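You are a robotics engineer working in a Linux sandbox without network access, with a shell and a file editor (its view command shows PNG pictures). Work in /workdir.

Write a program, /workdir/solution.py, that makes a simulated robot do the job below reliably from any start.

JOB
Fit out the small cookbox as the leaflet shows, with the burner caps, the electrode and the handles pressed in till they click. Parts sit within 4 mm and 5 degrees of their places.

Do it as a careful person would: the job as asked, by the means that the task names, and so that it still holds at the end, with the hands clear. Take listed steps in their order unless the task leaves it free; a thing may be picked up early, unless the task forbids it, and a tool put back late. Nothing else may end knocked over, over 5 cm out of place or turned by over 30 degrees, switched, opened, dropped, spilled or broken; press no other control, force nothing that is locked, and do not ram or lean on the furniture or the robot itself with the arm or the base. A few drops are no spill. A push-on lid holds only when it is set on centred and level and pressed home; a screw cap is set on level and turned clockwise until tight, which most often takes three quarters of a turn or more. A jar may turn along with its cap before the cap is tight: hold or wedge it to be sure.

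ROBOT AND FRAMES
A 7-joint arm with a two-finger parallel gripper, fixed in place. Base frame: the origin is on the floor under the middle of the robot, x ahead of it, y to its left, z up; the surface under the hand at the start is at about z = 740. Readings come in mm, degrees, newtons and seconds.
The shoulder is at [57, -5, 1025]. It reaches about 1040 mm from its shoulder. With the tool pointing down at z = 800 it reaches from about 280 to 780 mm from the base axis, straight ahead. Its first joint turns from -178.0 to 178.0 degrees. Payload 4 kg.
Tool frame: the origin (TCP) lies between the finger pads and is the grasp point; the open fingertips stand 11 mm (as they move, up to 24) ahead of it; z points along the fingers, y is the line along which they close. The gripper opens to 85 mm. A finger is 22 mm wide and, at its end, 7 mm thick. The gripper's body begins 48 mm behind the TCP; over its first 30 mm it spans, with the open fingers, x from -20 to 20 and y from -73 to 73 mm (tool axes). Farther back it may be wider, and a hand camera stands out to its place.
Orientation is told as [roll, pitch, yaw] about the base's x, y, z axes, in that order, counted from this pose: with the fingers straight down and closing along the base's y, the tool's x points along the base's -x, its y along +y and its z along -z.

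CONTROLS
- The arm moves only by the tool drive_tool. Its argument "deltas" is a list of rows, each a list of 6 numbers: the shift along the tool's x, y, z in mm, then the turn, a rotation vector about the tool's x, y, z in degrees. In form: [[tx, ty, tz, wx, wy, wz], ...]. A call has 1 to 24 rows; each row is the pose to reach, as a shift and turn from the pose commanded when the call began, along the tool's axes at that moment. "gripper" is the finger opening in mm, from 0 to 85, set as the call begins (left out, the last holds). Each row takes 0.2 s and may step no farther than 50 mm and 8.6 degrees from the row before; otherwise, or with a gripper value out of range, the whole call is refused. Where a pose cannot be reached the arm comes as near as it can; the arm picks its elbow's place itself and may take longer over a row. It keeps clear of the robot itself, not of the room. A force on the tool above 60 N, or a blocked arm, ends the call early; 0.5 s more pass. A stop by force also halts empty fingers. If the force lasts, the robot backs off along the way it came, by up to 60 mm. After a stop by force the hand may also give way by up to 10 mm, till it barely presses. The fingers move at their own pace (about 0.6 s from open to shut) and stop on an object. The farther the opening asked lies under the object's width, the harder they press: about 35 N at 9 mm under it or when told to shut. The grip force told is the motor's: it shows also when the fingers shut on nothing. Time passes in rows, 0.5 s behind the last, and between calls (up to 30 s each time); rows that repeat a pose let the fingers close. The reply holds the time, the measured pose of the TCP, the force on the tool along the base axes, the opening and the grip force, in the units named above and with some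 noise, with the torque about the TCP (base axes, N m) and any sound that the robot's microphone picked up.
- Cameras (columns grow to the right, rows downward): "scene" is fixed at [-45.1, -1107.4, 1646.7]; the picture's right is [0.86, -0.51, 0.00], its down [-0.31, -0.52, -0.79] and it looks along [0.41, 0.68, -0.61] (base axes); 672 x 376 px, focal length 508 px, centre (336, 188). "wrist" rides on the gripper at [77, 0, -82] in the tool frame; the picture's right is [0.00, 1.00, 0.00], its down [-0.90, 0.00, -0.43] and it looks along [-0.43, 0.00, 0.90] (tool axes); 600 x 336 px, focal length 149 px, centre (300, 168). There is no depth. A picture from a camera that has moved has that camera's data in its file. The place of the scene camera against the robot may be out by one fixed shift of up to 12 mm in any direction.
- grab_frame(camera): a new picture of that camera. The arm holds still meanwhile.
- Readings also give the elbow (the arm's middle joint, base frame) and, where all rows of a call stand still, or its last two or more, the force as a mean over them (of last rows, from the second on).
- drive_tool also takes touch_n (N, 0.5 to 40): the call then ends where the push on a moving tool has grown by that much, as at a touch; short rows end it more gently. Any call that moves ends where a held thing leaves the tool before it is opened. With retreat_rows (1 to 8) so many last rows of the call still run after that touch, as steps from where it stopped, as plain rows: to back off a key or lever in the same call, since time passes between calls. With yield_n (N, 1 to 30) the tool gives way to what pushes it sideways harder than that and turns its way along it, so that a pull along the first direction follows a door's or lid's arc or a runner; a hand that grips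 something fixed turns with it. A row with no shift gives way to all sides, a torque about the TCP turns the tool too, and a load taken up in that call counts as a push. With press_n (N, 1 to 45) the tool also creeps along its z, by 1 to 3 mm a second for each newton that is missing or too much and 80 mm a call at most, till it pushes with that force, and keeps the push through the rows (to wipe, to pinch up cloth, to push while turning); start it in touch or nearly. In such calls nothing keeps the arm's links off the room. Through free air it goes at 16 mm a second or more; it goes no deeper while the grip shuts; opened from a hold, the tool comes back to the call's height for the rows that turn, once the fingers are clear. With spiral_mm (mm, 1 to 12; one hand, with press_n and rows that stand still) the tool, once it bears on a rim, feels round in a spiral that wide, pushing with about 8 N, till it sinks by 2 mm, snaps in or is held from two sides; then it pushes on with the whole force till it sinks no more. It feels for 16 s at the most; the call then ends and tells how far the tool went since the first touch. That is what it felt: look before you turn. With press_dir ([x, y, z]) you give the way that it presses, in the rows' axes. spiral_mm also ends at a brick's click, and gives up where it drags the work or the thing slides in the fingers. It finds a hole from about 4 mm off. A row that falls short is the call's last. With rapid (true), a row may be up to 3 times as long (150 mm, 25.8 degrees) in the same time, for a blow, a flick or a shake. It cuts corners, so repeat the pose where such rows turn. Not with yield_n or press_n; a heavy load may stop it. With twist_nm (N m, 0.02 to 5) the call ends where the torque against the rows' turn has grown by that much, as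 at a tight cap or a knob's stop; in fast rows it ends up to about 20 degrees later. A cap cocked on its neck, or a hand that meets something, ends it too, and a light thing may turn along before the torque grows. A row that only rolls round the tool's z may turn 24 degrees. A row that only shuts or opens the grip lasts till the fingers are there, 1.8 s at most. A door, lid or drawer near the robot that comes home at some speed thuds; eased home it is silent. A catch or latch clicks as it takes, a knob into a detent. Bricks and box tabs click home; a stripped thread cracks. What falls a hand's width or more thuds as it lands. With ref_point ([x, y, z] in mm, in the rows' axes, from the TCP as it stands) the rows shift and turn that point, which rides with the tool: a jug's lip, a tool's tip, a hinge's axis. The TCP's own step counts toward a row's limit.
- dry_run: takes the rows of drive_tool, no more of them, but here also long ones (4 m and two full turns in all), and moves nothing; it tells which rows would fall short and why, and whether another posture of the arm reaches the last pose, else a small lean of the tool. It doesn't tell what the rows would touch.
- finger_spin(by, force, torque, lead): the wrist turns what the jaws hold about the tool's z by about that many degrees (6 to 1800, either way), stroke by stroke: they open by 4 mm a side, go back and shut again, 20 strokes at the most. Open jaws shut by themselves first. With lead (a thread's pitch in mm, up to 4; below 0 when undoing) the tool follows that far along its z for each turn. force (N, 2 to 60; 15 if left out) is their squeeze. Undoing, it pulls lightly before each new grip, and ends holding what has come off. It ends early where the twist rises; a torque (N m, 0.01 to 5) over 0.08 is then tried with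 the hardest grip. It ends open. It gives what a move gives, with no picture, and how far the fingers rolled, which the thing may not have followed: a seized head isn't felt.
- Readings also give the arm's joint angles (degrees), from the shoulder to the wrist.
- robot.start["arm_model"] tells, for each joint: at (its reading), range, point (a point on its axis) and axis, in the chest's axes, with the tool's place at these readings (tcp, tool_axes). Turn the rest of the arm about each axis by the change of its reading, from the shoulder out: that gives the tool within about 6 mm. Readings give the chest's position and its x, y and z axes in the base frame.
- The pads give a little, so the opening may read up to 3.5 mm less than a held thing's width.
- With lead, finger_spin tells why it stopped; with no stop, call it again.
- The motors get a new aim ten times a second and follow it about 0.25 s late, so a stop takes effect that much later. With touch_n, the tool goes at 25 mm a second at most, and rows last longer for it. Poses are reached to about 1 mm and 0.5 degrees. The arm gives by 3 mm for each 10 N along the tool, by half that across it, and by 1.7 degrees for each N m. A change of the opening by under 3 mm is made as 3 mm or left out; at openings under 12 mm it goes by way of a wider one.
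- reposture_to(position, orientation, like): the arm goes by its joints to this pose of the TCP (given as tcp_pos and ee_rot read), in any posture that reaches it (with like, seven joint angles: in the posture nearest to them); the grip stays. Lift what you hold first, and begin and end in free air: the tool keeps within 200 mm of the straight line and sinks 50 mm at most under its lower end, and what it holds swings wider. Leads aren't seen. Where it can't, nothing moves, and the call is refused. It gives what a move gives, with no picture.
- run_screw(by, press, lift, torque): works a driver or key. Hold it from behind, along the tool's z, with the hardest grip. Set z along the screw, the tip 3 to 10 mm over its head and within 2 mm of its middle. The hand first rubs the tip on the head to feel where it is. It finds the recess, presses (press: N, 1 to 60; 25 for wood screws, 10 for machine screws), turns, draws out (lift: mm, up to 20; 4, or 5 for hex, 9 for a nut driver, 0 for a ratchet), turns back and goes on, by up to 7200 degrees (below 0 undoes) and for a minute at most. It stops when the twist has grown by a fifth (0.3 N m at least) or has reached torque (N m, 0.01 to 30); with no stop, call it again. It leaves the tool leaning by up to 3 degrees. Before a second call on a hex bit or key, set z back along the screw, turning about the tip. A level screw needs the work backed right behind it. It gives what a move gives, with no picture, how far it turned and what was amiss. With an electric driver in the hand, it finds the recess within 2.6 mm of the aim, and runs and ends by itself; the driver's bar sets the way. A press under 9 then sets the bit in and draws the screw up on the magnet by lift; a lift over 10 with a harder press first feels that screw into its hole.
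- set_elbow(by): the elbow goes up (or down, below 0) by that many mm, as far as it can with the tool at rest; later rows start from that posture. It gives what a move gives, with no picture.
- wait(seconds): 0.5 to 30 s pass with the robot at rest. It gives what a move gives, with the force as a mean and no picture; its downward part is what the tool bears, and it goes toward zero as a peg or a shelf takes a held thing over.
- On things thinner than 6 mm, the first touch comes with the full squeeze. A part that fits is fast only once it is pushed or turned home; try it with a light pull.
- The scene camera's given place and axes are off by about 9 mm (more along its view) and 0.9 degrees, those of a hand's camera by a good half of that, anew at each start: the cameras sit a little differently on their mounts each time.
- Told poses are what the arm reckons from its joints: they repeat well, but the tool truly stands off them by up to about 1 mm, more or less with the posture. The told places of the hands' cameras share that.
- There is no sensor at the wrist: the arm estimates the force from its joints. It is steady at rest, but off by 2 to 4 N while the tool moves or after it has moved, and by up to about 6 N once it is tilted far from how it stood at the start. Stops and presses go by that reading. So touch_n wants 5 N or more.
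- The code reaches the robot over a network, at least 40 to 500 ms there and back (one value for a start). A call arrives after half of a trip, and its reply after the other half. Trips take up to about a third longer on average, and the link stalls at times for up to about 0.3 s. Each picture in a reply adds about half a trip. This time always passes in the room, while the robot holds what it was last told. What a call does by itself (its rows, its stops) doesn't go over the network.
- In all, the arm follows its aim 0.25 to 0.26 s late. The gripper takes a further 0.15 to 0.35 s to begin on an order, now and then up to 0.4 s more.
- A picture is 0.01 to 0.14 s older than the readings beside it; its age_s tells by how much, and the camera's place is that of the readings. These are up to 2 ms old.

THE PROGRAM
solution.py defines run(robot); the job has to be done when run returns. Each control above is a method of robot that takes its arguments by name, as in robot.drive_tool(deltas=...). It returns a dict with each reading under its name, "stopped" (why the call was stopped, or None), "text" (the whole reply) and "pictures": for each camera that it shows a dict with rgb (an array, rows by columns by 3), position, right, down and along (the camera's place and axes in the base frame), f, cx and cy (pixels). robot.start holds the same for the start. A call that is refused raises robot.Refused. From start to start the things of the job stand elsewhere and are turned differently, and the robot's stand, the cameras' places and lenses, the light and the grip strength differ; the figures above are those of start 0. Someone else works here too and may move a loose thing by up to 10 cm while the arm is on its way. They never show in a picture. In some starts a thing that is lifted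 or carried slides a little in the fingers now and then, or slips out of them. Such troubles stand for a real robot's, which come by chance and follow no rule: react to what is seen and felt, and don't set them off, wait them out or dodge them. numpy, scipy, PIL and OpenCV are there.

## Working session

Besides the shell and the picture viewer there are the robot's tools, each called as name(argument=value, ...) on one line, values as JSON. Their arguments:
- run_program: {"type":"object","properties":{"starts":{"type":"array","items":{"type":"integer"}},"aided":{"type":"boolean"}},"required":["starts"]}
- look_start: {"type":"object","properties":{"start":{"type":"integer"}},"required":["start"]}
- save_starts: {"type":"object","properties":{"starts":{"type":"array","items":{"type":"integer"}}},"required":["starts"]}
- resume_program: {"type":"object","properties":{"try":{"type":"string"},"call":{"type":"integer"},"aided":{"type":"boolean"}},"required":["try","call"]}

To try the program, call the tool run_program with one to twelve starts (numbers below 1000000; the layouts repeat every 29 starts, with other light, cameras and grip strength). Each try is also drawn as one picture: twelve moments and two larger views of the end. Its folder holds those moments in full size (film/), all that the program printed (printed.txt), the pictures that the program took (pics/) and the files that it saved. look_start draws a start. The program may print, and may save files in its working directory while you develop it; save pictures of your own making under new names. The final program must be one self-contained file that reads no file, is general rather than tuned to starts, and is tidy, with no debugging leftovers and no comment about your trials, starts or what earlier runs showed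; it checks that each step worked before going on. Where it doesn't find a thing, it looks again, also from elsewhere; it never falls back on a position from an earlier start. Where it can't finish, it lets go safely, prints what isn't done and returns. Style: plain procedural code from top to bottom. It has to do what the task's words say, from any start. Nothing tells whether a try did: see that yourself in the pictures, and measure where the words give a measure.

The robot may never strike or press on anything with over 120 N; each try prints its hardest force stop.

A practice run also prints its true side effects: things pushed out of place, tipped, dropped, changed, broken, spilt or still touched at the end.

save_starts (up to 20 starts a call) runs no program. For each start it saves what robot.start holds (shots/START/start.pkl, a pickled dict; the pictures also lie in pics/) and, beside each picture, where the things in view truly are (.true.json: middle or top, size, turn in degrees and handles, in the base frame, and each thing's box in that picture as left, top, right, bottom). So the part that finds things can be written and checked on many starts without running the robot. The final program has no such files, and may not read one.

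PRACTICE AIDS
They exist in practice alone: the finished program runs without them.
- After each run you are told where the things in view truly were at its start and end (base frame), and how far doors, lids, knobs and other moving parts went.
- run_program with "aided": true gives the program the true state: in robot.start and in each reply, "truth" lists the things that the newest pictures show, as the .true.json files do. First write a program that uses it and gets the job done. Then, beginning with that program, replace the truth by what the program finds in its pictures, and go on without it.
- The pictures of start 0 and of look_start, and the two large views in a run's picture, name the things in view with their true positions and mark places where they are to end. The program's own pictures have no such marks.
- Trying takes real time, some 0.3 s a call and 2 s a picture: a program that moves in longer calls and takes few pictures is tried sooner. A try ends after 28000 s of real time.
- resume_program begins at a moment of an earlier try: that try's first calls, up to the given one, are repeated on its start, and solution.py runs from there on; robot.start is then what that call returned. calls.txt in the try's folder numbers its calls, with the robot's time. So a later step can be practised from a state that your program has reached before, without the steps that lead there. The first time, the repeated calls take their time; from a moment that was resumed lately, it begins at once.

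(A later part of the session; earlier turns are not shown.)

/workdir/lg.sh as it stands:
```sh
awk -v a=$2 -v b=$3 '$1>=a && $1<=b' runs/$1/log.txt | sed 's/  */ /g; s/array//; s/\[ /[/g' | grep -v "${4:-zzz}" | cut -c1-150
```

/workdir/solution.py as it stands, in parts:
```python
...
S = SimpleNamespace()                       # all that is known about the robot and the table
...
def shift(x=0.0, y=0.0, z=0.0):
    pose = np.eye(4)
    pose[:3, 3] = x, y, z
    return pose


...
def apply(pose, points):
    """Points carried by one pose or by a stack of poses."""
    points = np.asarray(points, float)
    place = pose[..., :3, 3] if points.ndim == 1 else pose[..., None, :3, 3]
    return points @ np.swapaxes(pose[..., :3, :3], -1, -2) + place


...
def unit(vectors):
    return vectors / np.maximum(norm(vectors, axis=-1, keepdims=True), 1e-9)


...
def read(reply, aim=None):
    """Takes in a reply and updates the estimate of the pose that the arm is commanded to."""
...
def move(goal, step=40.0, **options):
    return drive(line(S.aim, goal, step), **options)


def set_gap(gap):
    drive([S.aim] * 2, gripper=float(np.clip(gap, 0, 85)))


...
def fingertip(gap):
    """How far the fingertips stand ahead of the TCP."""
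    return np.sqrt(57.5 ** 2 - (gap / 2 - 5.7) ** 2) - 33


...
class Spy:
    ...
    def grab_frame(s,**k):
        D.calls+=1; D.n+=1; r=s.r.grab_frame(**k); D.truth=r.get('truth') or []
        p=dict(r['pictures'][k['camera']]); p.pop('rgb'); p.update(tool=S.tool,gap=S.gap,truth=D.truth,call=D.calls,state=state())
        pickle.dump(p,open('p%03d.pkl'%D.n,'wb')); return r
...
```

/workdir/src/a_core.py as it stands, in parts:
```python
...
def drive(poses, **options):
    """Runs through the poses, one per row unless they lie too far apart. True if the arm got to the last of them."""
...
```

```bash
cd /workdir; python story.py 026
```

```text
== 026_start110 L23 708 c398 p135  END cpu 153
  0 ten SEAT drop pick- SEAT INJ hu(60,0.1 e68/-86) SEAT
  281 ten SLIDE SEAT INJ SEAT
  393 ten LAY88 ih7 LAY88 LAY88 LAY88 LAY88 SEAT INJ SEAT
== 026_start111 L24 617 c279 p98  END cpu 356
  0 ten SEAT INJ hu(44,0.5 e130/-28) st(44,0.5 e130/-28) survey SEAT
  265 ten SEAT INJ BLOCKED trav- hu(50,0.4 e23/-96) NONE LAY88 hu(147,1.2) LAY88 LAY88 trav- trav- LAY88 trav- trav- REACH trav- trav- trav- trav- trav- trav- trav- trav- trav- trav- trav- SEAT trav- gone pick- trav- trav- trav- trav- trav- trav- trav- trav- trav- trav- trav- SEAT trav- gone pick- trav- trav- trav- trav- trav- trav- trav-
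  617 ten trav-
== 026_start114 L27 662 c374 p137  END cpu 161
  0 ten SEAT INJ SEAT
  175 ten SEAT INJ hu(81,0.2 e132/6) st(81,0.2 e131/6) survey hu(29,0.2 e173/29) SEAT
  353 ten NONE hu(170,0.0 e130/170) survey LAY88 LAY88 drop lay- LAY88 LAY88 SEAT INJ SEAT
== 026_start121 L5 351 c154 p51  END cpu 236
  0 ten SEAT INJ hu(94,0.0 e62/-52) SEAT
  259 ten hu(146,1.0) LAY88 trav- trav- trav- trav- trav- trav- trav- trav- trav- trav- trav- SEAT trav- gone pick- trav- trav- trav- trav- trav- trav- trav- trav- trav- trav- trav- SEAT trav- gone pick- trav- trav- trav- trav- trav- trav- trav- trav- trav- trav- trav- SEAT trav- gone pick- trav- trav- trav- trav- trav- trav- trav- trav- 
  351 ten trav-
```

```bash
cd /workdir && bash lg.sh 026_start110 393 560 "check_box"; echo; bash lg.sh 026_start121 259 352 "check_box" | head -24
```

```text
 393 c202 p75 note_if_seated True [0.4 -72.1 66.9] yaw0 tilt1 
 393 c202 p75 confirm True tent s1.23 TRUE[0.3 -0.3 0.7] y0.0 t0 
 393 c202 p75 seat True 
 403 c208 p78 study tent [23. 230.3 10.5] yaw37 tilt145 s1.29 TRUE[0.5 -0.1 0.4] y0.3 t146 views 3 
 403 c208 p78 >> lay tent cost 17.2 lean 3,60 grip [0. -26.2 -15.9] to [4. 376. 22.3] yaw30 tilt88
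 410 c211 p79 reach_for (([0.1, -0.1, -0. ]), 's0.68', 'TRUE[0.5 -0.1 0.4] y0.3 t146') 
 414 c214 p80 look_in_hand [-0.2 0.4 -0.3 0. 0.7 0.2] s0.50 TRUE[1.2 -0.5 0.8] y0.5 t148 
 416 c215 p80 pick (True, 5.5) 
 420 c218 p81 look_in_hand [0.1 -0.4 -0.2 0. 0.1 -0.1] s0.32 TRUE[6.2 3.2 -0.3] y5.0 t85 
 427 c222 p81 feel (True, 'left 2.9', ([5. , 375.9, 25. ])) 
 435 c226 p81 lay True 
 443 c232 p84 update_things +tent [3. 385. 10.] yaw29 tilt145 s1.10 TRUE[0.5 -0.8 0.9] y-0.4 t146; -tent 
 453 c238 p87 update_things +burner [-164.6 326.2 19.8] yaw-91 tilt1 s1.40 TRUE[-0.9 1. 0.1] y1.3 t1; -burner 
 453 c238 p87 study tent [2.7 384.8 10.5] yaw29 tilt145 s1.27 TRUE[0.8 -0.6 0.4] y-0.4 t146 views 3 
 453 c238 p87 >> lay tent cost 17.1 lean 3,60 grip [0. -26.2 -15.9] to [2. 378. 22.3] yaw30 tilt88
 459 c241 p88 reach_for (([0.3, 0.4, -0. ]), 's0.69', 'TRUE[0.8 -0.6 0.4] y-0.4 t146') 
 463 c244 p89 look_in_hand [-0.1 0.2 -0.1 0. 0.2 0.1] s0.38 TRUE[1.8 -1.1 1.7] y-0.3 t149 
 465 c245 p89 pick (True, 5.9) 
 468 c248 p90 look_in_hand [-0.1 -0. -0. -0. -0.1 0.2] s0.43 TRUE[1.6 -1. -0.5] y-9.9 t92 
 473 c251 p90 feel (True, 'left 1.0', ([2. , 378.3, 23.1])) 
 481 c255 p90 lay True 
 489 c261 p93 update_things +tent [-4.7 390.3 10. ] yaw30 tilt145 s1.05 TRUE[0.3 -0.2 0.9] y-0.1 t146; -tent 
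 499 c267 p96 update_things +burner [-218. 326.3 19.6] yaw-92 tilt1 s1.06 TRUE[-1.4 1. 0.3] y1.7 t1; -burner 
 499 c267 p96 study tent [-5.1 390. 10.5] yaw30 tilt145 s1.20 TRUE[0.6 0.2 0.4] y-0.1 t146 views 3 
 499 c267 p96 >> lay tent cost 18.7 lean 3,60 grip [-20. -26.2 -15.9] to [2. 378. 22.3] yaw30 tilt88
 505 c270 p97 reach_for (([0.2, 0.2, 0. ]), 's0.66', 'TRUE[0.6 0.2 0.4] y-0.1 t146') 
 509 c273 p98 look_in_hand [-1.1 0.2 -0.7 -0.1 1.1 0.1] s0.41 TRUE[2.2 -0.5 0.7] y0.1 t148 
 511 c274 p98 pick (True, 5.9) 
 515 c277 p99 look_in_hand [0.2 0.3 0.1 -0.1 -0.1 0.2] s0.52 TRUE[0.9 0.4 -0.3] y-40.0 t91 
 519 c280 p99 feel (True, 'left 0.8', ([2.2, 378.4, 23. ])) 
 527 c284 p99 lay True 
 535 c290 p102 update_things +tent [-2.5 385.7 10. ] yaw33 tilt145 s1.09 TRUE[1. -0.5 0.9] y0.2 t146; -tent 
 546 c296 p105 study tent [-2.3 385.8 10.6] yaw33 tilt145 s1.24 TRUE[0.9 -0.6 0.3] y0.2 t146 views 3 
 546 c296 p105 >> lay tent cost 20.1 lean 10,61 grip [16.5 -27. -17.2] to [2. 378. 22.3] yaw30 tilt88
 554 c299 p106 reach_for (([-0.4, -0. , -0. ]), 's0.72', 'TRUE[0.9 -0.6 0.3] y0.2 t146') 
 558 c302 p107 look_in_hand [-0.2 0.1 -0.1 -0. 0.1 0.1] s0.46 TRUE[1.4 -0.9 1.6] y0.2 t149 
 560 c303 p107 pick (True, 5.9) 

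 259 c109 p45 note_if_seated True [0.6 0.2 66. ] yaw0 tilt0 
 259 c109 p45 confirm True tent s1.24 TRUE[0.5 -0.1 -0.8] y0.1 t0 
 259 c109 p45 seat True 
 271 c115 p48 update_things -cap [4s]
 271 c115 p48 study tent [-6.8 252.7 19. ] yaw38 tilt146 s0.80 TRUE[0. 0.2 -0.7] y3.5 t146 views 3 
 271 c115 p48 hunt tent [-6.5 252.6 18.3] yaw-142 tilt146 s1.04 TRUE[-0.2 0.2 -0. ] y3.5 t146 [14s]
 271 c115 p48 study tent [-6.7 252.7 19. ] yaw-142 tilt146 s0.81 TRUE[0. 0.2 -0.7] y3.5 t146 views 3 
 271 c115 p48 >> lay tent cost 17.4 lean 5,61 grip [-3.5 27. -17.2] to [-20. 294. 22.3] yaw30 tilt88
 296 c118 p49 reach_for (([-0.1, -0.3, -0. ]), 's0.74', 'TRUE[0. 0.2 -0.7] y3.5 t146') 
 302 c121 p50 look_in_hand [0.1 -0.1 -0.8 0.2 0.8 -0.2] s0.45 TRUE[-0.3 0.5 -0.7] y3.1 t149 
 304 c122 p50 pick (True, 5.9) 
 308 c125 p51 look_in_hand [-0.2 -0.5 0.2 0.1 0. -0. ] s0.52 TRUE[0.5 0.9 -0.7] y31.2 t91 
 314 c128 p51 feel (True, 'left -0.2', ([-19.1, 294.2, 22.1])) 
 322 c132 p51 lay True 
 324 c133 p51 travel ('FAILED', '[-93.3 233.7 75.4] yaw70 tilt160', '[-76.5 370.8 84.7] yaw38 tilt119') 
 325 c134 p51 travel ('FAILED', '[-46.5 299.4 101.4] yaw68 tilt180', '[-76.1 370.5 102.3] yaw38 tilt119') 
 327 c135 p51 travel ('FAILED', '[-62. 229.4 101.4] yaw23 tilt180', '[-76. 370. 120.4] yaw38 tilt119') 
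 328 c136 p51 travel ('FAILED', '[-107.4 228.3 69.9] yaw113 tilt160', '[-76.1 370.4 137.8] yaw38 tilt119') 
 329 c137 p51 travel ('FAILED', '[-163.9 373.1 116.9] yaw23 tilt160', '[-76.2 370.4 156.7] yaw38 tilt119') 
 330 c138 p51 travel ('FAILED', '[-159.8 240.2 99.3] yaw-24 tilt160', '[-76.2 370.4 174.3] yaw38 tilt119') 
 332 c139 p51 travel ('FAILED', '[11.8 239.3 101.4] yaw68 tilt180', '[-76.1 370.4 192.7] yaw38 tilt119') 
 333 c140 p51 travel ('FAILED', '[-122. 370.1 101.4] yaw23 tilt180', '[-75.8 370.5 210.1] yaw38 tilt119') 
 334 c141 p51 travel ('FAILED', '[-181.7 292.3 99.4] yaw70 tilt160', '[-75.9 370.5 227.7] yaw38 tilt119') 
 335 c142 p51 travel ('FAILED', '[-121.2 274.6 101.4] yaw-22 tilt180', '[-76. 371.5 246.7] yaw38 tilt119') 
```

```bash
cd /workdir && cat > tipdev.py <<'EOF'


def show(tag):
    r=S.robot.grab_frame(camera='wrist'); t=min([t for t in r['truth'] if 'tent' in t['name']],key=lambda t:norm(t['centre']-S.tool[:3,3]))
    tip=apply(S.tool,[0,0,fingertip(S.gap)])
    print(tag,'gap',S.gap,'tip %.1f %.1f'%((tip-P0)@way,tip[2]-740),'tent %.1f %.1f'%((t['centre']-P0)@way,t['centre'][2]-740),'tilt',t['tilt'],S.reply['ft_force'])
def run(robot):
    global way,P0
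    S.robot, S.heard, S.held = robot, "", None
    S.shoulder = np.array([60, 0, 1025.0]); read(robot.start)
    way=unit(S.tool[:3,2]*[-1,-1,0]); P0=apply(S.tool,[0,0,24])
    show('start')
    #BODY
EOF
cat > tip.sh <<'EOF'
cd /workdir; cat src/*.py tipdev.py > solution.py; sed 's/^/    /' >> solution.py
EOF
bash tip.sh <<'EOF'
set_gap(13.4); show('open')
for k in range(5):
    move(shift(*8*way[:2],-0.8)@S.aim,4,touch_n=12); show(k)
EOF
```

```text
(no output)
```

resume_program(try="026_start110", call=251, aided=true)

```text
start 110: the program ran to its end; ended at 483 s after 13 calls; force stops 0; side effects: none; picture: runs/027_start110/film.png
truly, at the start (base frame, mm): short burner middle [349.0, 369.0, 759.0], turned 180.0 degrees; small grate middle [395.0, -360.0, 745.0], turned 10.0 degrees; short burner middle [403.0, 369.0, 759.0], turned 180.0 degrees; small grate middle [582.0, -326.0, 745.0], turned -170.0 degrees; short heat tent middle [462.0, 364.0, 752.0], turned 2.0 degrees; short heat tent middle [559.0, 372.0, 752.0], turned 7.0 degrees; short heat tent middle [707.0, 392.0, 752.0], turned 38.0 degrees; crossover tube middle [418.0, 95.0, 747.0], turned -92.0 degrees; burner cap middle [400.0, 208.0, 749.0], turned -41.0 degrees; burner cap middle [452.0, -187.0, 749.0], turned -120.0 degrees; carry handle middle [416.0, -29.0, 757.0], turned 163.0 degrees; carry handle middle [345.0, -163.0, 750.0], turned 56.0 degrees; spark electrode middle [306.0, 290.0, 760.0], turned -135.0 degrees; small cookbox middle [569.0, 41.0, 786.0], turned -90.0 degrees
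truly, at the end (base frame, mm): short burner middle [349.0, 369.0, 759.0], turned 180.0 degrees; small grate middle [395.0, -360.0, 745.0], turned 10.0 degrees; short burner middle [403.0, 369.0, 759.0], turned 180.0 degrees; small grate middle [582.0, -326.0, 745.0], turned -170.0 degrees; short heat tent middle [569.0, 41.0, 806.0], turned -90.0 degrees; short heat tent middle [564.0, 431.0, 750.0], turned 120.0 degrees; short heat tent middle [569.0, -31.0, 806.0], turned 90.0 degrees; crossover tube middle [418.0, 95.0, 747.0], turned -92.0 degrees; burner cap middle [400.0, 208.0, 749.0], turned -41.0 degrees; burner cap middle [452.0, -187.0, 749.0], turned -120.0 degrees; carry handle middle [416.0, -29.0, 757.0], turned 163.0 degrees; carry handle middle [345.0, -163.0, 750.0], turned 56.0 degrees; spark electrode middle [306.0, 290.0, 760.0], turned -135.0 degrees; burners carton middle [902.0, 481.0, 800.0], turned -91.0 degrees; small cookbox middle [569.0, 41.0, 786.0], turned -90.0 degrees
start gap 5.9 tip -0.4 35.9 tent 5.1 22.0 tilt 92 [-0.1, -0.7, 1.3]
open gap 12.8 tip -0.4 35.8 tent -9.3 10.0 tilt 146 [-0.2, -0.9, 0.7]
0 gap 12.8 tip 8.2 35.0 tent -9.3 10.0 tilt 146 [0.0, -0.9, -0.7]
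1 gap 12.8 tip 16.0 34.1 tent -9.3 10.0 tilt 146 [0.6, 0.0, 1.6]
2 gap 12.8 tip 23.8 33.5 tent -9.3 10.0 tilt 146 [-1.3, 0.0, 1.8]
3 gap 12.8 tip 31.5 32.4 tent -9.3 10.0 tilt 146 [0.3, 0.6, 1.2]
4 gap 12.8 tip 39.7 31.7 tent -9.3 10.0 tilt 146 [0.4, -1.1, 2.5]
```

```bash
cd /workdir && bash tip.sh <<'EOF'
drive([shift(z=-2)@S.aim]*4,gripper=10.5); show('open')
for k in range(5):
    move(shift(*8*way[:2],-0.6)@S.aim,4,touch_n=12); show(k)
set_gap(18); show('wide')
for k in range(3):
    move(S.aim@shift(z=-12),4); show(k)
EOF
```

```text
(no output)
```

resume_program(try="026_start110", call=251, aided=true)

```text
start 110: the program ran to its end; ended at 490 s after 21 calls; force stops 0; side effects: none; picture: runs/028_start110/film.png
truly, at the start (base frame, mm): short burner middle [349.0, 369.0, 759.0], turned 180.0 degrees; small grate middle [395.0, -360.0, 745.0], turned 10.0 degrees; short burner middle [403.0, 369.0, 759.0], turned 180.0 degrees; small grate middle [582.0, -326.0, 745.0], turned -170.0 degrees; short heat tent middle [462.0, 364.0, 752.0], turned 2.0 degrees; short heat tent middle [559.0, 372.0, 752.0], turned 7.0 degrees; short heat tent middle [707.0, 392.0, 752.0], turned 38.0 degrees; crossover tube middle [418.0, 95.0, 747.0], turned -92.0 degrees; burner cap middle [400.0, 208.0, 749.0], turned -41.0 degrees; burner cap middle [452.0, -187.0, 749.0], turned -120.0 degrees; carry handle middle [416.0, -29.0, 757.0], turned 163.0 degrees; carry handle middle [345.0, -163.0, 750.0], turned 56.0 degrees; spark electrode middle [306.0, 290.0, 760.0], turned -135.0 degrees; small cookbox middle [569.0, 41.0, 786.0], turned -90.0 degrees
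truly, at the end (base frame, mm): short burner middle [349.0, 369.0, 759.0], turned 180.0 degrees; small grate middle [395.0, -360.0, 745.0], turned 10.0 degrees; short burner middle [403.0, 369.0, 759.0], turned 180.0 degrees; small grate middle [582.0, -326.0, 745.0], turned -170.0 degrees; short heat tent middle [569.0, 41.0, 806.0], turned -90.0 degrees; short heat tent middle [565.0, 424.0, 750.0], turned 124.0 degrees; short heat tent middle [569.0, -31.0, 806.0], turned 90.0 degrees; crossover tube middle [418.0, 95.0, 747.0], turned -92.0 degrees; burner cap middle [400.0, 208.0, 749.0], turned -41.0 degrees; burner cap middle [452.0, -187.0, 749.0], turned -120.0 degrees; carry handle middle [416.0, -29.0, 757.0], turned 163.0 degrees; carry handle middle [345.0, -163.0, 750.0], turned 56.0 degrees; spark electrode middle [306.0, 290.0, 760.0], turned -135.0 degrees; small cookbox middle [569.0, 41.0, 786.0], turned -90.0 degrees; burners carton middle [902.0, 481.0, 800.0], turned -91.0 degrees; cookbox leaflet middle [852.0, -30.0, 873.0], turned -94.0 degrees
start gap 5.9 tip -0.4 35.9 tent 5.1 22.0 tilt 92 [-0.1, -0.7, 1.3]
open gap 11.7 tip -1.5 35.6 tent 1.5 21.0 tilt 101 [-0.4, 1.0, 4.3]
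0 gap 11.7 tip 6.7 36.1 tent 5.9 22.0 tilt 90 [0.1, -0.5, 5.3]
1 gap 12.1 tip 14.3 36.8 tent 9.5 24.0 tilt 81 [-1.3, -0.7, 7.1]
2 gap 11.2 tip 23.3 31.5 tent 19.8 25.0 tilt 57 [-1.3, 0.2, 2.8]
3 gap 11.2 tip 31.8 32.2 tent 24.8 25.0 tilt 55 [0.0, 0.5, 1.8]
4 gap 11.7 tip 39.4 31.6 tent 31.5 25.0 tilt 52 [-0.1, -1.3, 4.6]
wide gap 18.5 tip 39.3 30.6 tent 33.7 24.0 tilt 46 [-0.3, -0.4, 0.5]
0 gap 18.5 tip 50.2 37.2 tent 36.8 25.0 tilt 49 [-0.3, -0.3, -1.5]
1 gap 18.5 tip 60.3 43.3 tent 32.7 22.0 tilt 89 [1.9, -1.1, 0.3]
2 gap 18.5 tip 70.5 48.9 tent -2.8 10.0 tilt 146 [0.3, 0.6, 0.6]
```

```bash
cd /workdir && bash tip.sh <<'EOF'
drive([shift(z=-2)@S.aim]*4,gripper=10.5); show('open')
move(shift(*30*way[:2],-2)@S.aim,4,touch_n=12); show('swept')
set_gap(36); show('wide')
for k in range(4):
    move(shift(*10*way[:2])@S.aim,4); show(k)
EOF
```

```text
(no output)
```

resume_program(try="026_start110", call=251, aided=true)

```text
start 110: the program ran to its end; ended at 486 s after 15 calls; force stops 0; side effects: none; picture: runs/029_start110/film.png
truly, at the start (base frame, mm): short burner middle [349.0, 369.0, 759.0], turned 180.0 degrees; small grate middle [395.0, -360.0, 745.0], turned 10.0 degrees; short burner middle [403.0, 369.0, 759.0], turned 180.0 degrees; small grate middle [582.0, -326.0, 745.0], turned -170.0 degrees; short heat tent middle [462.0, 364.0, 752.0], turned 2.0 degrees; short heat tent middle [559.0, 372.0, 752.0], turned 7.0 degrees; short heat tent middle [707.0, 392.0, 752.0], turned 38.0 degrees; crossover tube middle [418.0, 95.0, 747.0], turned -92.0 degrees; burner cap middle [400.0, 208.0, 749.0], turned -41.0 degrees; burner cap middle [452.0, -187.0, 749.0], turned -120.0 degrees; carry handle middle [416.0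, -29.0, 757.0], turned 163.0 degrees; carry handle middle [345.0, -163.0, 750.0], turned 56.0 degrees; spark electrode middle [306.0, 290.0, 760.0], turned -135.0 degrees; small cookbox middle [569.0, 41.0, 786.0], turned -90.0 degrees
truly, at the end (base frame, mm): short burner middle [349.0, 369.0, 759.0], turned 180.0 degrees; small grate middle [395.0, -360.0, 745.0], turned 10.0 degrees; short burner middle [403.0, 369.0, 759.0], turned 180.0 degrees; small grate middle [582.0, -326.0, 745.0], turned -170.0 degrees; short heat tent middle [569.0, 41.0, 806.0], turned -90.0 degrees; short heat tent middle [591.0, 388.0, 752.0], turned -61.0 degrees; short heat tent middle [569.0, -31.0, 806.0], turned 90.0 degrees; crossover tube middle [418.0, 95.0, 747.0], turned -92.0 degrees; burner cap middle [400.0, 208.0, 749.0], turned -41.0 degrees; burner cap middle [452.0, -187.0, 749.0], turned -120.0 degrees; carry handle middle [416.0, -29.0, 757.0], turned 163.0 degrees; carry handle middle [345.0, -163.0, 750.0], turned 56.0 degrees; spark electrode middle [306.0, 290.0, 760.0], turned -135.0 degrees; small cookbox middle [569.0, 41.0, 786.0], turned -90.0 degrees; burners carton middle [902.0, 481.0, 800.0], turned -91.0 degrees; cookbox leaflet middle [852.0, -30.0, 873.0], turned -94.0 degrees
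start gap 5.9 tip -0.4 35.9 tent 5.1 22.0 tilt 92 [-0.1, -0.7, 1.3]
open gap 11.7 tip -1.5 35.6 tent 1.5 21.0 tilt 101 [-0.4, 1.0, 4.3]
swept gap 11.7 tip 29.4 31.9 tent 24.3 25.0 tilt 55 [1.6, -0.2, 0.5]
wide gap 36.3 tip 30.8 32.3 tent 32.0 23.0 tilt 37 [1.3, -0.1, 0.0]
0 gap 36.3 tip 41.0 32.3 tent 36.4 22.0 tilt 32 [1.1, -0.9, 0.6]
1 gap 36.3 tip 50.9 32.5 tent 40.0 21.0 tilt 27 [0.0, -0.7, 1.3]
2 gap 36.3 tip 60.6 32.0 tent 41.4 12.0 tilt 0 [0.7, 0.6, 2.6]
3 gap 36.3 tip 70.7 32.6 tent 41.4 12.0 tilt 0 [1.0, 1.3, 0.9]
```

```bash
cd /workdir && ls && wc -l src/*.py && cat mk.sh && cat src/h_act.py
```

```text
base.py
be.sh
bench.py
box2.pkl
boxes.pkl
cal.pkl
collect.py
det.sh
det_a.pkl
det_b.pkl
dev.py
dim2.py
dim3.py
dim4.py
dimfit.py
e_graph.py
e_tidy.py
e_tidy2.py
ed.py
exp.py
exph.py
fitbox2.py
fitpad.py
fitparts.py
ins.py
js.py
lay.py
lg.sh
lst.py
mc.py
mc1.py
mc2.py
mk.sh
mont.py
odd.py
off.py
old
pics
pl.sh
runs
shots
show.py
solution.py
src
start0
story.py
t.py
t1.py
t10.py
t11.py
t12.py
t13.py
t14.py
t15.py
t16.py
t17.py
t18.py
t19.py
t2.py
t20.py
t21.py
t22.py
t23.py
t24.py
t25.py
t26.py
t3.py
t4.py
t5.py
t6.py
t7.py
t8.py
t9.py
tip.sh
tipdev.py
trk.py
u1.py
u2.py
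v
  195 src/a_core.py
  177 src/b_shapes.py
  186 src/c_vision.py
   16 src/d_find.py
  420 src/e_parts.py
  412 src/f_plan.py
  201 src/g_look.py
  324 src/h_act.py
 1931 total
cd /workdir; cat src/*.py > solution.py; [ "$1" = final ] || sed "s/@INJECT@/'$1'.split()/" dev.py >> solution.py; python -m pyflakes solution.py 2>/dev/null | head; python -c "import ast;ast.parse(open('solution.py').read())" && wc -l solution.py
# ---------------------------------------------------------------- handling parts

def home_in(goal):
    """Corrects the small error that a move leaves."""
    for _ in range(3):
        move(goal)
        miss = between(goal, S.aim)
        if norm(miss[:3]) < 0.35 and norm(miss[3:]) < 0.2:
            break


def feel(poses, beyond=0):
    """Runs gently through the poses, and on down by some mm, till the hand touches something. True if it did."""
    goal = poses[-1]
    poses = poses + (line(goal, shift(z=-beyond) @ goal, 1.5) if beyond else [])
    if drive(poses, touch_n=6) or dropped():
        return False
    if S.tool[2, 3] - goal[2, 3] < 3:
        return True
    return not drive([pose for pose in poses if pose[2, 3] < S.tool[2, 3]], touch_n=7)


def let_go(width):
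    """Opens the fingers, notes where the part was left, and draws the hand up into free air."""
    part, S.held = S.held, None
    gap = opening(S.tool, width)[1]
    set_gap(gap)
    part.pose = S.tool @ S.in_hand
    S.things.append(part)
    map_heights()
    poses = way_out(S.aim, moving_skin(gap))
    drive(poses[3::4] + poses[-1:])


def reach_for(plan, plays):
    """Brings the open hand over a part and checks that it still lies there. Gives the way down, or None."""
    part = plan.part
    map_heights(part)
    gap = opening(plan.tool, plan.width, plays)[1]
    map_heights()
    poses = way_out(plan.tool, moving_skin(gap))[::-1]
    if not travel(within_reach(poses[0]), gap):
        return None
    home_in(within_reach(poses[0]))
    seen, others = make_thing(part.kind, part.pose), neighbours(part)
    views = [photo()]
    seen.score = fit(seen, views, (0.6, 0.6, 0.01, 0.01, 0.01, 0.6), (2, 1.5), others) / KINDS[part.kind].sure
    least = min(part.score, 1.6) * (0.22 if part.kind == "electrode" else 0.45)
    if seen.score < least and view_worth(part, views[0]) > 0.2:
        return None
    return [shift(*seen.pose[:3, 3] - part.pose[:3, 3]) @ pose for pose in poses]


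def draw_inland():
    """Brings the held part away from the table's edge as low as there is room, before it is lifted higher."""
    skin, place = moving_skin(S.gap), S.in_hand[:3, 3]
    start = inland(S.aim, place)
    for rise in range(0, 70, 8) if start < 75 else ():
        up = shift(z=rise) @ S.aim
        ends = np.array([shift(*way) @ up for way in ring(0, 0, 105 - start, 0)])
        ends = [end for end in ends[arm_cost(ends) < 3]
                if inland(end, place) > 70 + start / 3 and clearance(line(up, end, 8), skin).min() >= 10]
        if ends:
            drive([up, max(ends, key=lambda end: inland(end, place))])
            return


def pick(plan):
    """Takes a part up as planned. True if it is in the hand."""
    poses = reach_for(plan, (6, 3))
    if poses is None:
        return False
    gap, goal = S.gap, poses[-1]
    if feel(poses):
        move(shift(z=1.5) @ S.aim)
    short = S.tool[2, 3] - goal[2, 3]
    if short < (8 if plan.part.kind == "electrode" and plan.part.pose[2, 2] > 0.9 else 4):
        set_gap(max(0, plan.width - 14))
        if abs(S.gap - plan.width) < 3.5:
            S.held, S.held_gap, S.in_hand = plan.part, S.gap, shift(*-short * goal[2, :3] * [1, 0, 1]) @ inv(plan.grip)
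            S.things = without(S.things, [plan.part])
            look_in_hand(False)
            map_heights()
            if drive([within_reach(shift(z=rise) @ S.aim) for rise in (3, 10, 22)]):
                draw_inland()
            return not dropped()
        set_gap(gap)
    drive([pose for pose in poses[::-1] if pose[2, 3] > S.tool[2, 3]][::2])
    return False


def slide(plan):
    """Slides a part over the table as planned."""
    pinched = plan.part.kind in PINCHED
    poses = reach_for(plan, (4,) if pinched else (0,))
    if poses is None:
        return False
    gap, goal = S.gap, poses[-1]
    touched = feel(poses, 0 if pinched else 8)
    arrived = abs(S.tool[2, 3] - goal[2, 3]) < 6
    if arrived:
        if touched:
            move(shift(z=-1) @ S.aim)
        if pinched:
            set_gap(0)
        arrived = move(shift(*plan.goal[:3, 3] - plan.part.pose[:3, 3]) @ S.aim, 5, touch_n=18)
        plan.part.pose = shift(*S.tool[:2, 3] - goal[:2, 3]) @ plan.part.pose
        set_gap(gap)
    map_heights()
    drive([within_reach(pose) for pose in way_out(S.aim, moving_skin(gap))[3::2]])
    return arrived


def look_in_hand(carried=True):
    """Measures how the part sits in the fingers, where it may have slid or swung if carried. Gives the picture."""
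    views, part = [photo()], S.held
    part.pose = S.tool @ S.in_hand
    moved, axes = make_thing(part.kind, part.pose), turn(*-lean_and_yaw(S.tool @ DOWN)[0]) @ S.tool
    spread = (0.4, 0.1, 1.5, 0.1, 1, 0.1) if carried else (1, 0.1, 0.3, 0.1, 0.4, 0.1)
    part.score = fit(part, views, spread, axes=axes)
    if carried:
        scan(moved, views, around(moved.pose, axes, z=(10, 1), pitch=(18, 1.5)))
        moved.score = fit(moved, views, (1, 0.1, 1.5, 0.1, 2, 0.1), axes=axes)
        if moved.score > 1.15 * part.score:
            part.pose, part.score = moved.pose, moved.score
    S.in_hand = inv(S.tool) @ part.pose
    return views


def carry(goal):
    """Carries the held part to just over a goal, and gives the tool's way down to it, or None."""
    poses = way_out(goal @ inv(S.in_hand), moving_skin(S.gap), slant=False)[::-1]
    if not travel(within_reach(poses[0])):
        return None
    home_in(within_reach(poses[0]))
    return poses


def tip_upright(pose, width):
    """Draws the held tent from its side past its balance with loose fingers, and lets it settle upright."""
    part, S.held, way = S.held, None, tipping_way("tent", pose)
    set_gap(width + 7)
    move(within_reach(shift(*38 * way[:2], -4) @ S.aim), 4, touch_n=12)
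    set_gap(width + 12)
    move(within_reach(S.aim @ shift(z=-45)), 6)
    place = pose[:2, 3] + 34 * way[:2]
    part.pose = shift(*place, S.frame[2, 3] + 12.4) @ turn(z=np.degrees(np.arctan2(pose[1, 0], pose[0, 0])))
    S.things.append(part)


def lay(goal, width):
    """Puts the held part down on the table. True if it got there."""
    poses = carry(goal)
    if poses:
        look_in_hand()
        poses = carry(goal)
    if not poses:
        return False
    feel(poses, 5)
    if S.tool[2, 3] - poses[-1][2, 3] > 9:
        move(within_reach(shift(z=20) @ S.aim), 10)
        return False
    if tipping_way(S.held.kind, goal).any():
        tip_upright(goal, width)
    else:
        let_go(width)
    return True


def press(**options):
    """Presses straight down, then eases off. True if something clicked."""
    drive([S.aim] * 10, press_n=30, press_dir=(-S.aim[2, :3]).tolist(), **options)
    for _ in range(5):
        S.aim, S.doubt, push = S.tool, 4 * POSE_NOISE, S.reply["ft_force"][2]
        if push < 7:
            break
        move(shift(z=0.38 * push) @ S.aim)
    return "snap" in S.heard


def press_handle(part):
    """Presses a handle home with the shut fingers. True if it clicked."""
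    tools = np.array([part.pose @ shift(z=17) @ turn(z=yaw) @ turn(y=pitch) @ DOWN @ shift(z=-fingertip(0))
                      for yaw, pitch in product(range(0, 360, 90), (0, 10, -10))])
    tool = tools[(arm_cost(tools) + 60 * (1 + tools[:, 2, 2])).argmin()]
    if not travel(shift(z=14) @ tool, 0):
        return False
    feel(line(S.aim, tool, 2.5), 6)
    clicked = press()
    move(shift(z=25) @ S.aim)
    return clicked


def seat(plan):
    """Puts the held part in its seat, trying a little to each side where it meets an edge. True if it sits there."""
    part, place, offset, height = plan.part, inv(S.box.pose) @ plan.goal, (0, 0), 0
    sidesteps = [(0, 1), (0, -1), (0, 2), (0, -2)] if part.kind == "tent" else [(-1, 0), (1, 0), (0, 1), (0, -1)]
    for attempt, guess in enumerate(1.3 * np.array([(0, 0), *sidesteps])):
        if not carry(S.box.pose @ place) or not check_box(look_in_hand()):
            return False
        # A long part tips away from a wall that it met.
        tipped = (inv(S.box.pose) @ part.pose)[0, 2] * part.shape.radius
        offset = (offset[0] + 2 * np.sign(tipped), 0) if abs(tipped) > max(3, 86 - height) else guess
        goal = S.box.pose @ shift(*offset, CLICKING.get(part.kind, 0)) @ place
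        poses = carry(goal)
        if poses is None:
            return False
        S.heard = ""
        feel(poses, 0 if part.kind == "handle" else 5)
        if dropped():
            return False
        height, short = (S.tool @ S.in_hand)[2, 3] - [S.box.pose[2, 3], goal[2, 3]]
        done = short < (3 if attempt < 2 else 4.4)
        if part.kind in ("cap", "electrode"):
            done = press() if done else attempt > 0 and short < 12 and (press(spiral_mm=3) or press())
        if done:
            let_go(plan.width)
            return confirm(part, place)
        move(shift(z=15) @ S.aim, 8)
    return False


def confirm(part, place):
    """Makes sure of a part that was left in a seat, by its click or else by pictures. True if it sits there."""
    if part.kind in ("cap", "electrode") or (part.kind == "handle" and (press_handle(part) or press_handle(part))):
        part.seat, part.pose, part.score = place, S.box.pose @ place, 1
    views = look_into_box()
    if part.seat is None:
        S.things = without(S.things, [part])
        seen = [refit(make_thing(part.kind, S.box.pose @ place), views, 1, 1), polished(part.kind, part.pose, views)]
        seen = seen[int(realign(seen[1], views, 3).score > 1.12 * seen[0].score)]
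        part.pose, part.score = seen.pose, seen.score
        note_if_seated(part)
        S.things.append(part)
    if part.seat is not None:
        S.box_views = views
    elif part.score < 1:
        S.things = without(S.things, [part])
        search(part.kind, part.pose[:3, 3])
    return part.seat is not None


def put_aside():
    """Lays down what the hand holds, as it is held, on a free spot of the table."""
    part = S.held
    part.pose = S.tool @ S.in_hand
    map_heights()
    level = turn(*rotvec(part.pose))
    rest = shift(z=-apply(level, part.shape.corners)[:, 2].min()) @ level
    for spot in free_spots(part):
        poses = np.array([pose for pose, _ in resting_poses(part, spot, rest)]).reshape(-1, 4, 4)
        costs = hand_costs(shift(z=4) @ poses @ inv(S.in_hand), [S.held_gap] * len(poses), 0, True)
        if dropped():
            return
        if np.isfinite(costs).any() and lay(poses[costs.argmin()], S.held_gap):
            return
    feel([within_reach(pose) for pose in line(S.aim, shift(z=S.frame[2, 3] - S.aim[2, 3]) @ S.aim, 4)])
    let_go(S.held_gap)


def carry_out(plan):
    """Makes a move, and ends with an empty hand. A part that slips out on the way is looked for at once."""
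    S.failed.append(plan.tool)
    if plan.purpose == "slide":
        slide(plan)
    elif pick(plan):
        placed = seat(plan) if plan.purpose == "seat" else lay(plan.goal, plan.width)
        if not placed and S.held and not dropped():
            S.failed.append(plan.goal @ plan.grip)
            put_aside()
            if not S.held:
                look_into_box()
    if S.held:
        print(f"The {plan.part.kind} slipped out of the fingers.")
        place = (S.tool @ S.in_hand)[:3, 3]
        let_go(S.held_gap)
        S.things, S.mistaken = without(S.things, [plan.part]), []
        search(plan.part.kind, place)


def fit_all(kind):
    """Seats all parts of a kind, looking at each closely before every move. True if that worked."""
    checked, searches = [], 0
    for _ in range(24 + 12 * KINDS[kind].count):
        plan = next_move(kind)
        if plan is None:
            searches += 1
            checked = [thing for part in loose(kind) for thing in inspect(part)]
            if not loose(kind) and open_seats(kind):
                search(kind, S.box.pose[:3, 3])
        elif without([plan.part], checked):
            checked += inspect(plan.part)
        else:
            checked = []
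            carry_out(plan)
        if not open_seats(kind) or searches > 5:
            break
    return not open_seats(kind)


def run(robot):
    S.robot, S.heard, S.held, S.random = robot, "", None, np.random.default_rng(0)
    S.shoulder = np.array([60, 0, 1025.0])
    read(robot.start)
    S.camera, S.mount = inv(S.tool) @ make_view(robot.start["pictures"]["wrist"]).told, np.eye(4)
    S.frame, S.tall = shift(480, 0, 740), np.zeros(PLAN.shape[:2])
    S.things, S.failed, S.mistaken = [], [], []
    views = find_box(0) or find_box(1) or find_box(2)
    if not views:
        print("Nothing is done: the cookbox was not found.")
        return
    S.frame, S.box_seen, S.good_fit = S.box.pose, S.box.pose, S.box.score
    S.box_views = look_into_box()
    views += survey()
    S.blank = views[-1]
    map_table(views)
    update_things(views)
    for kind in LEAFLET:
        if not fit_all(kind):
            break
    map_heights()
    travel(viewpoint(apply(S.frame, [-120, 0, 0]), 340), 40)
    left = [f"{len(open_seats(kind))} x {kind}" for kind in LEAFLET if open_seats(kind)]
    print("Not fitted: " + ", ".join(left) if left else "The cookbox is fitted out.")
```

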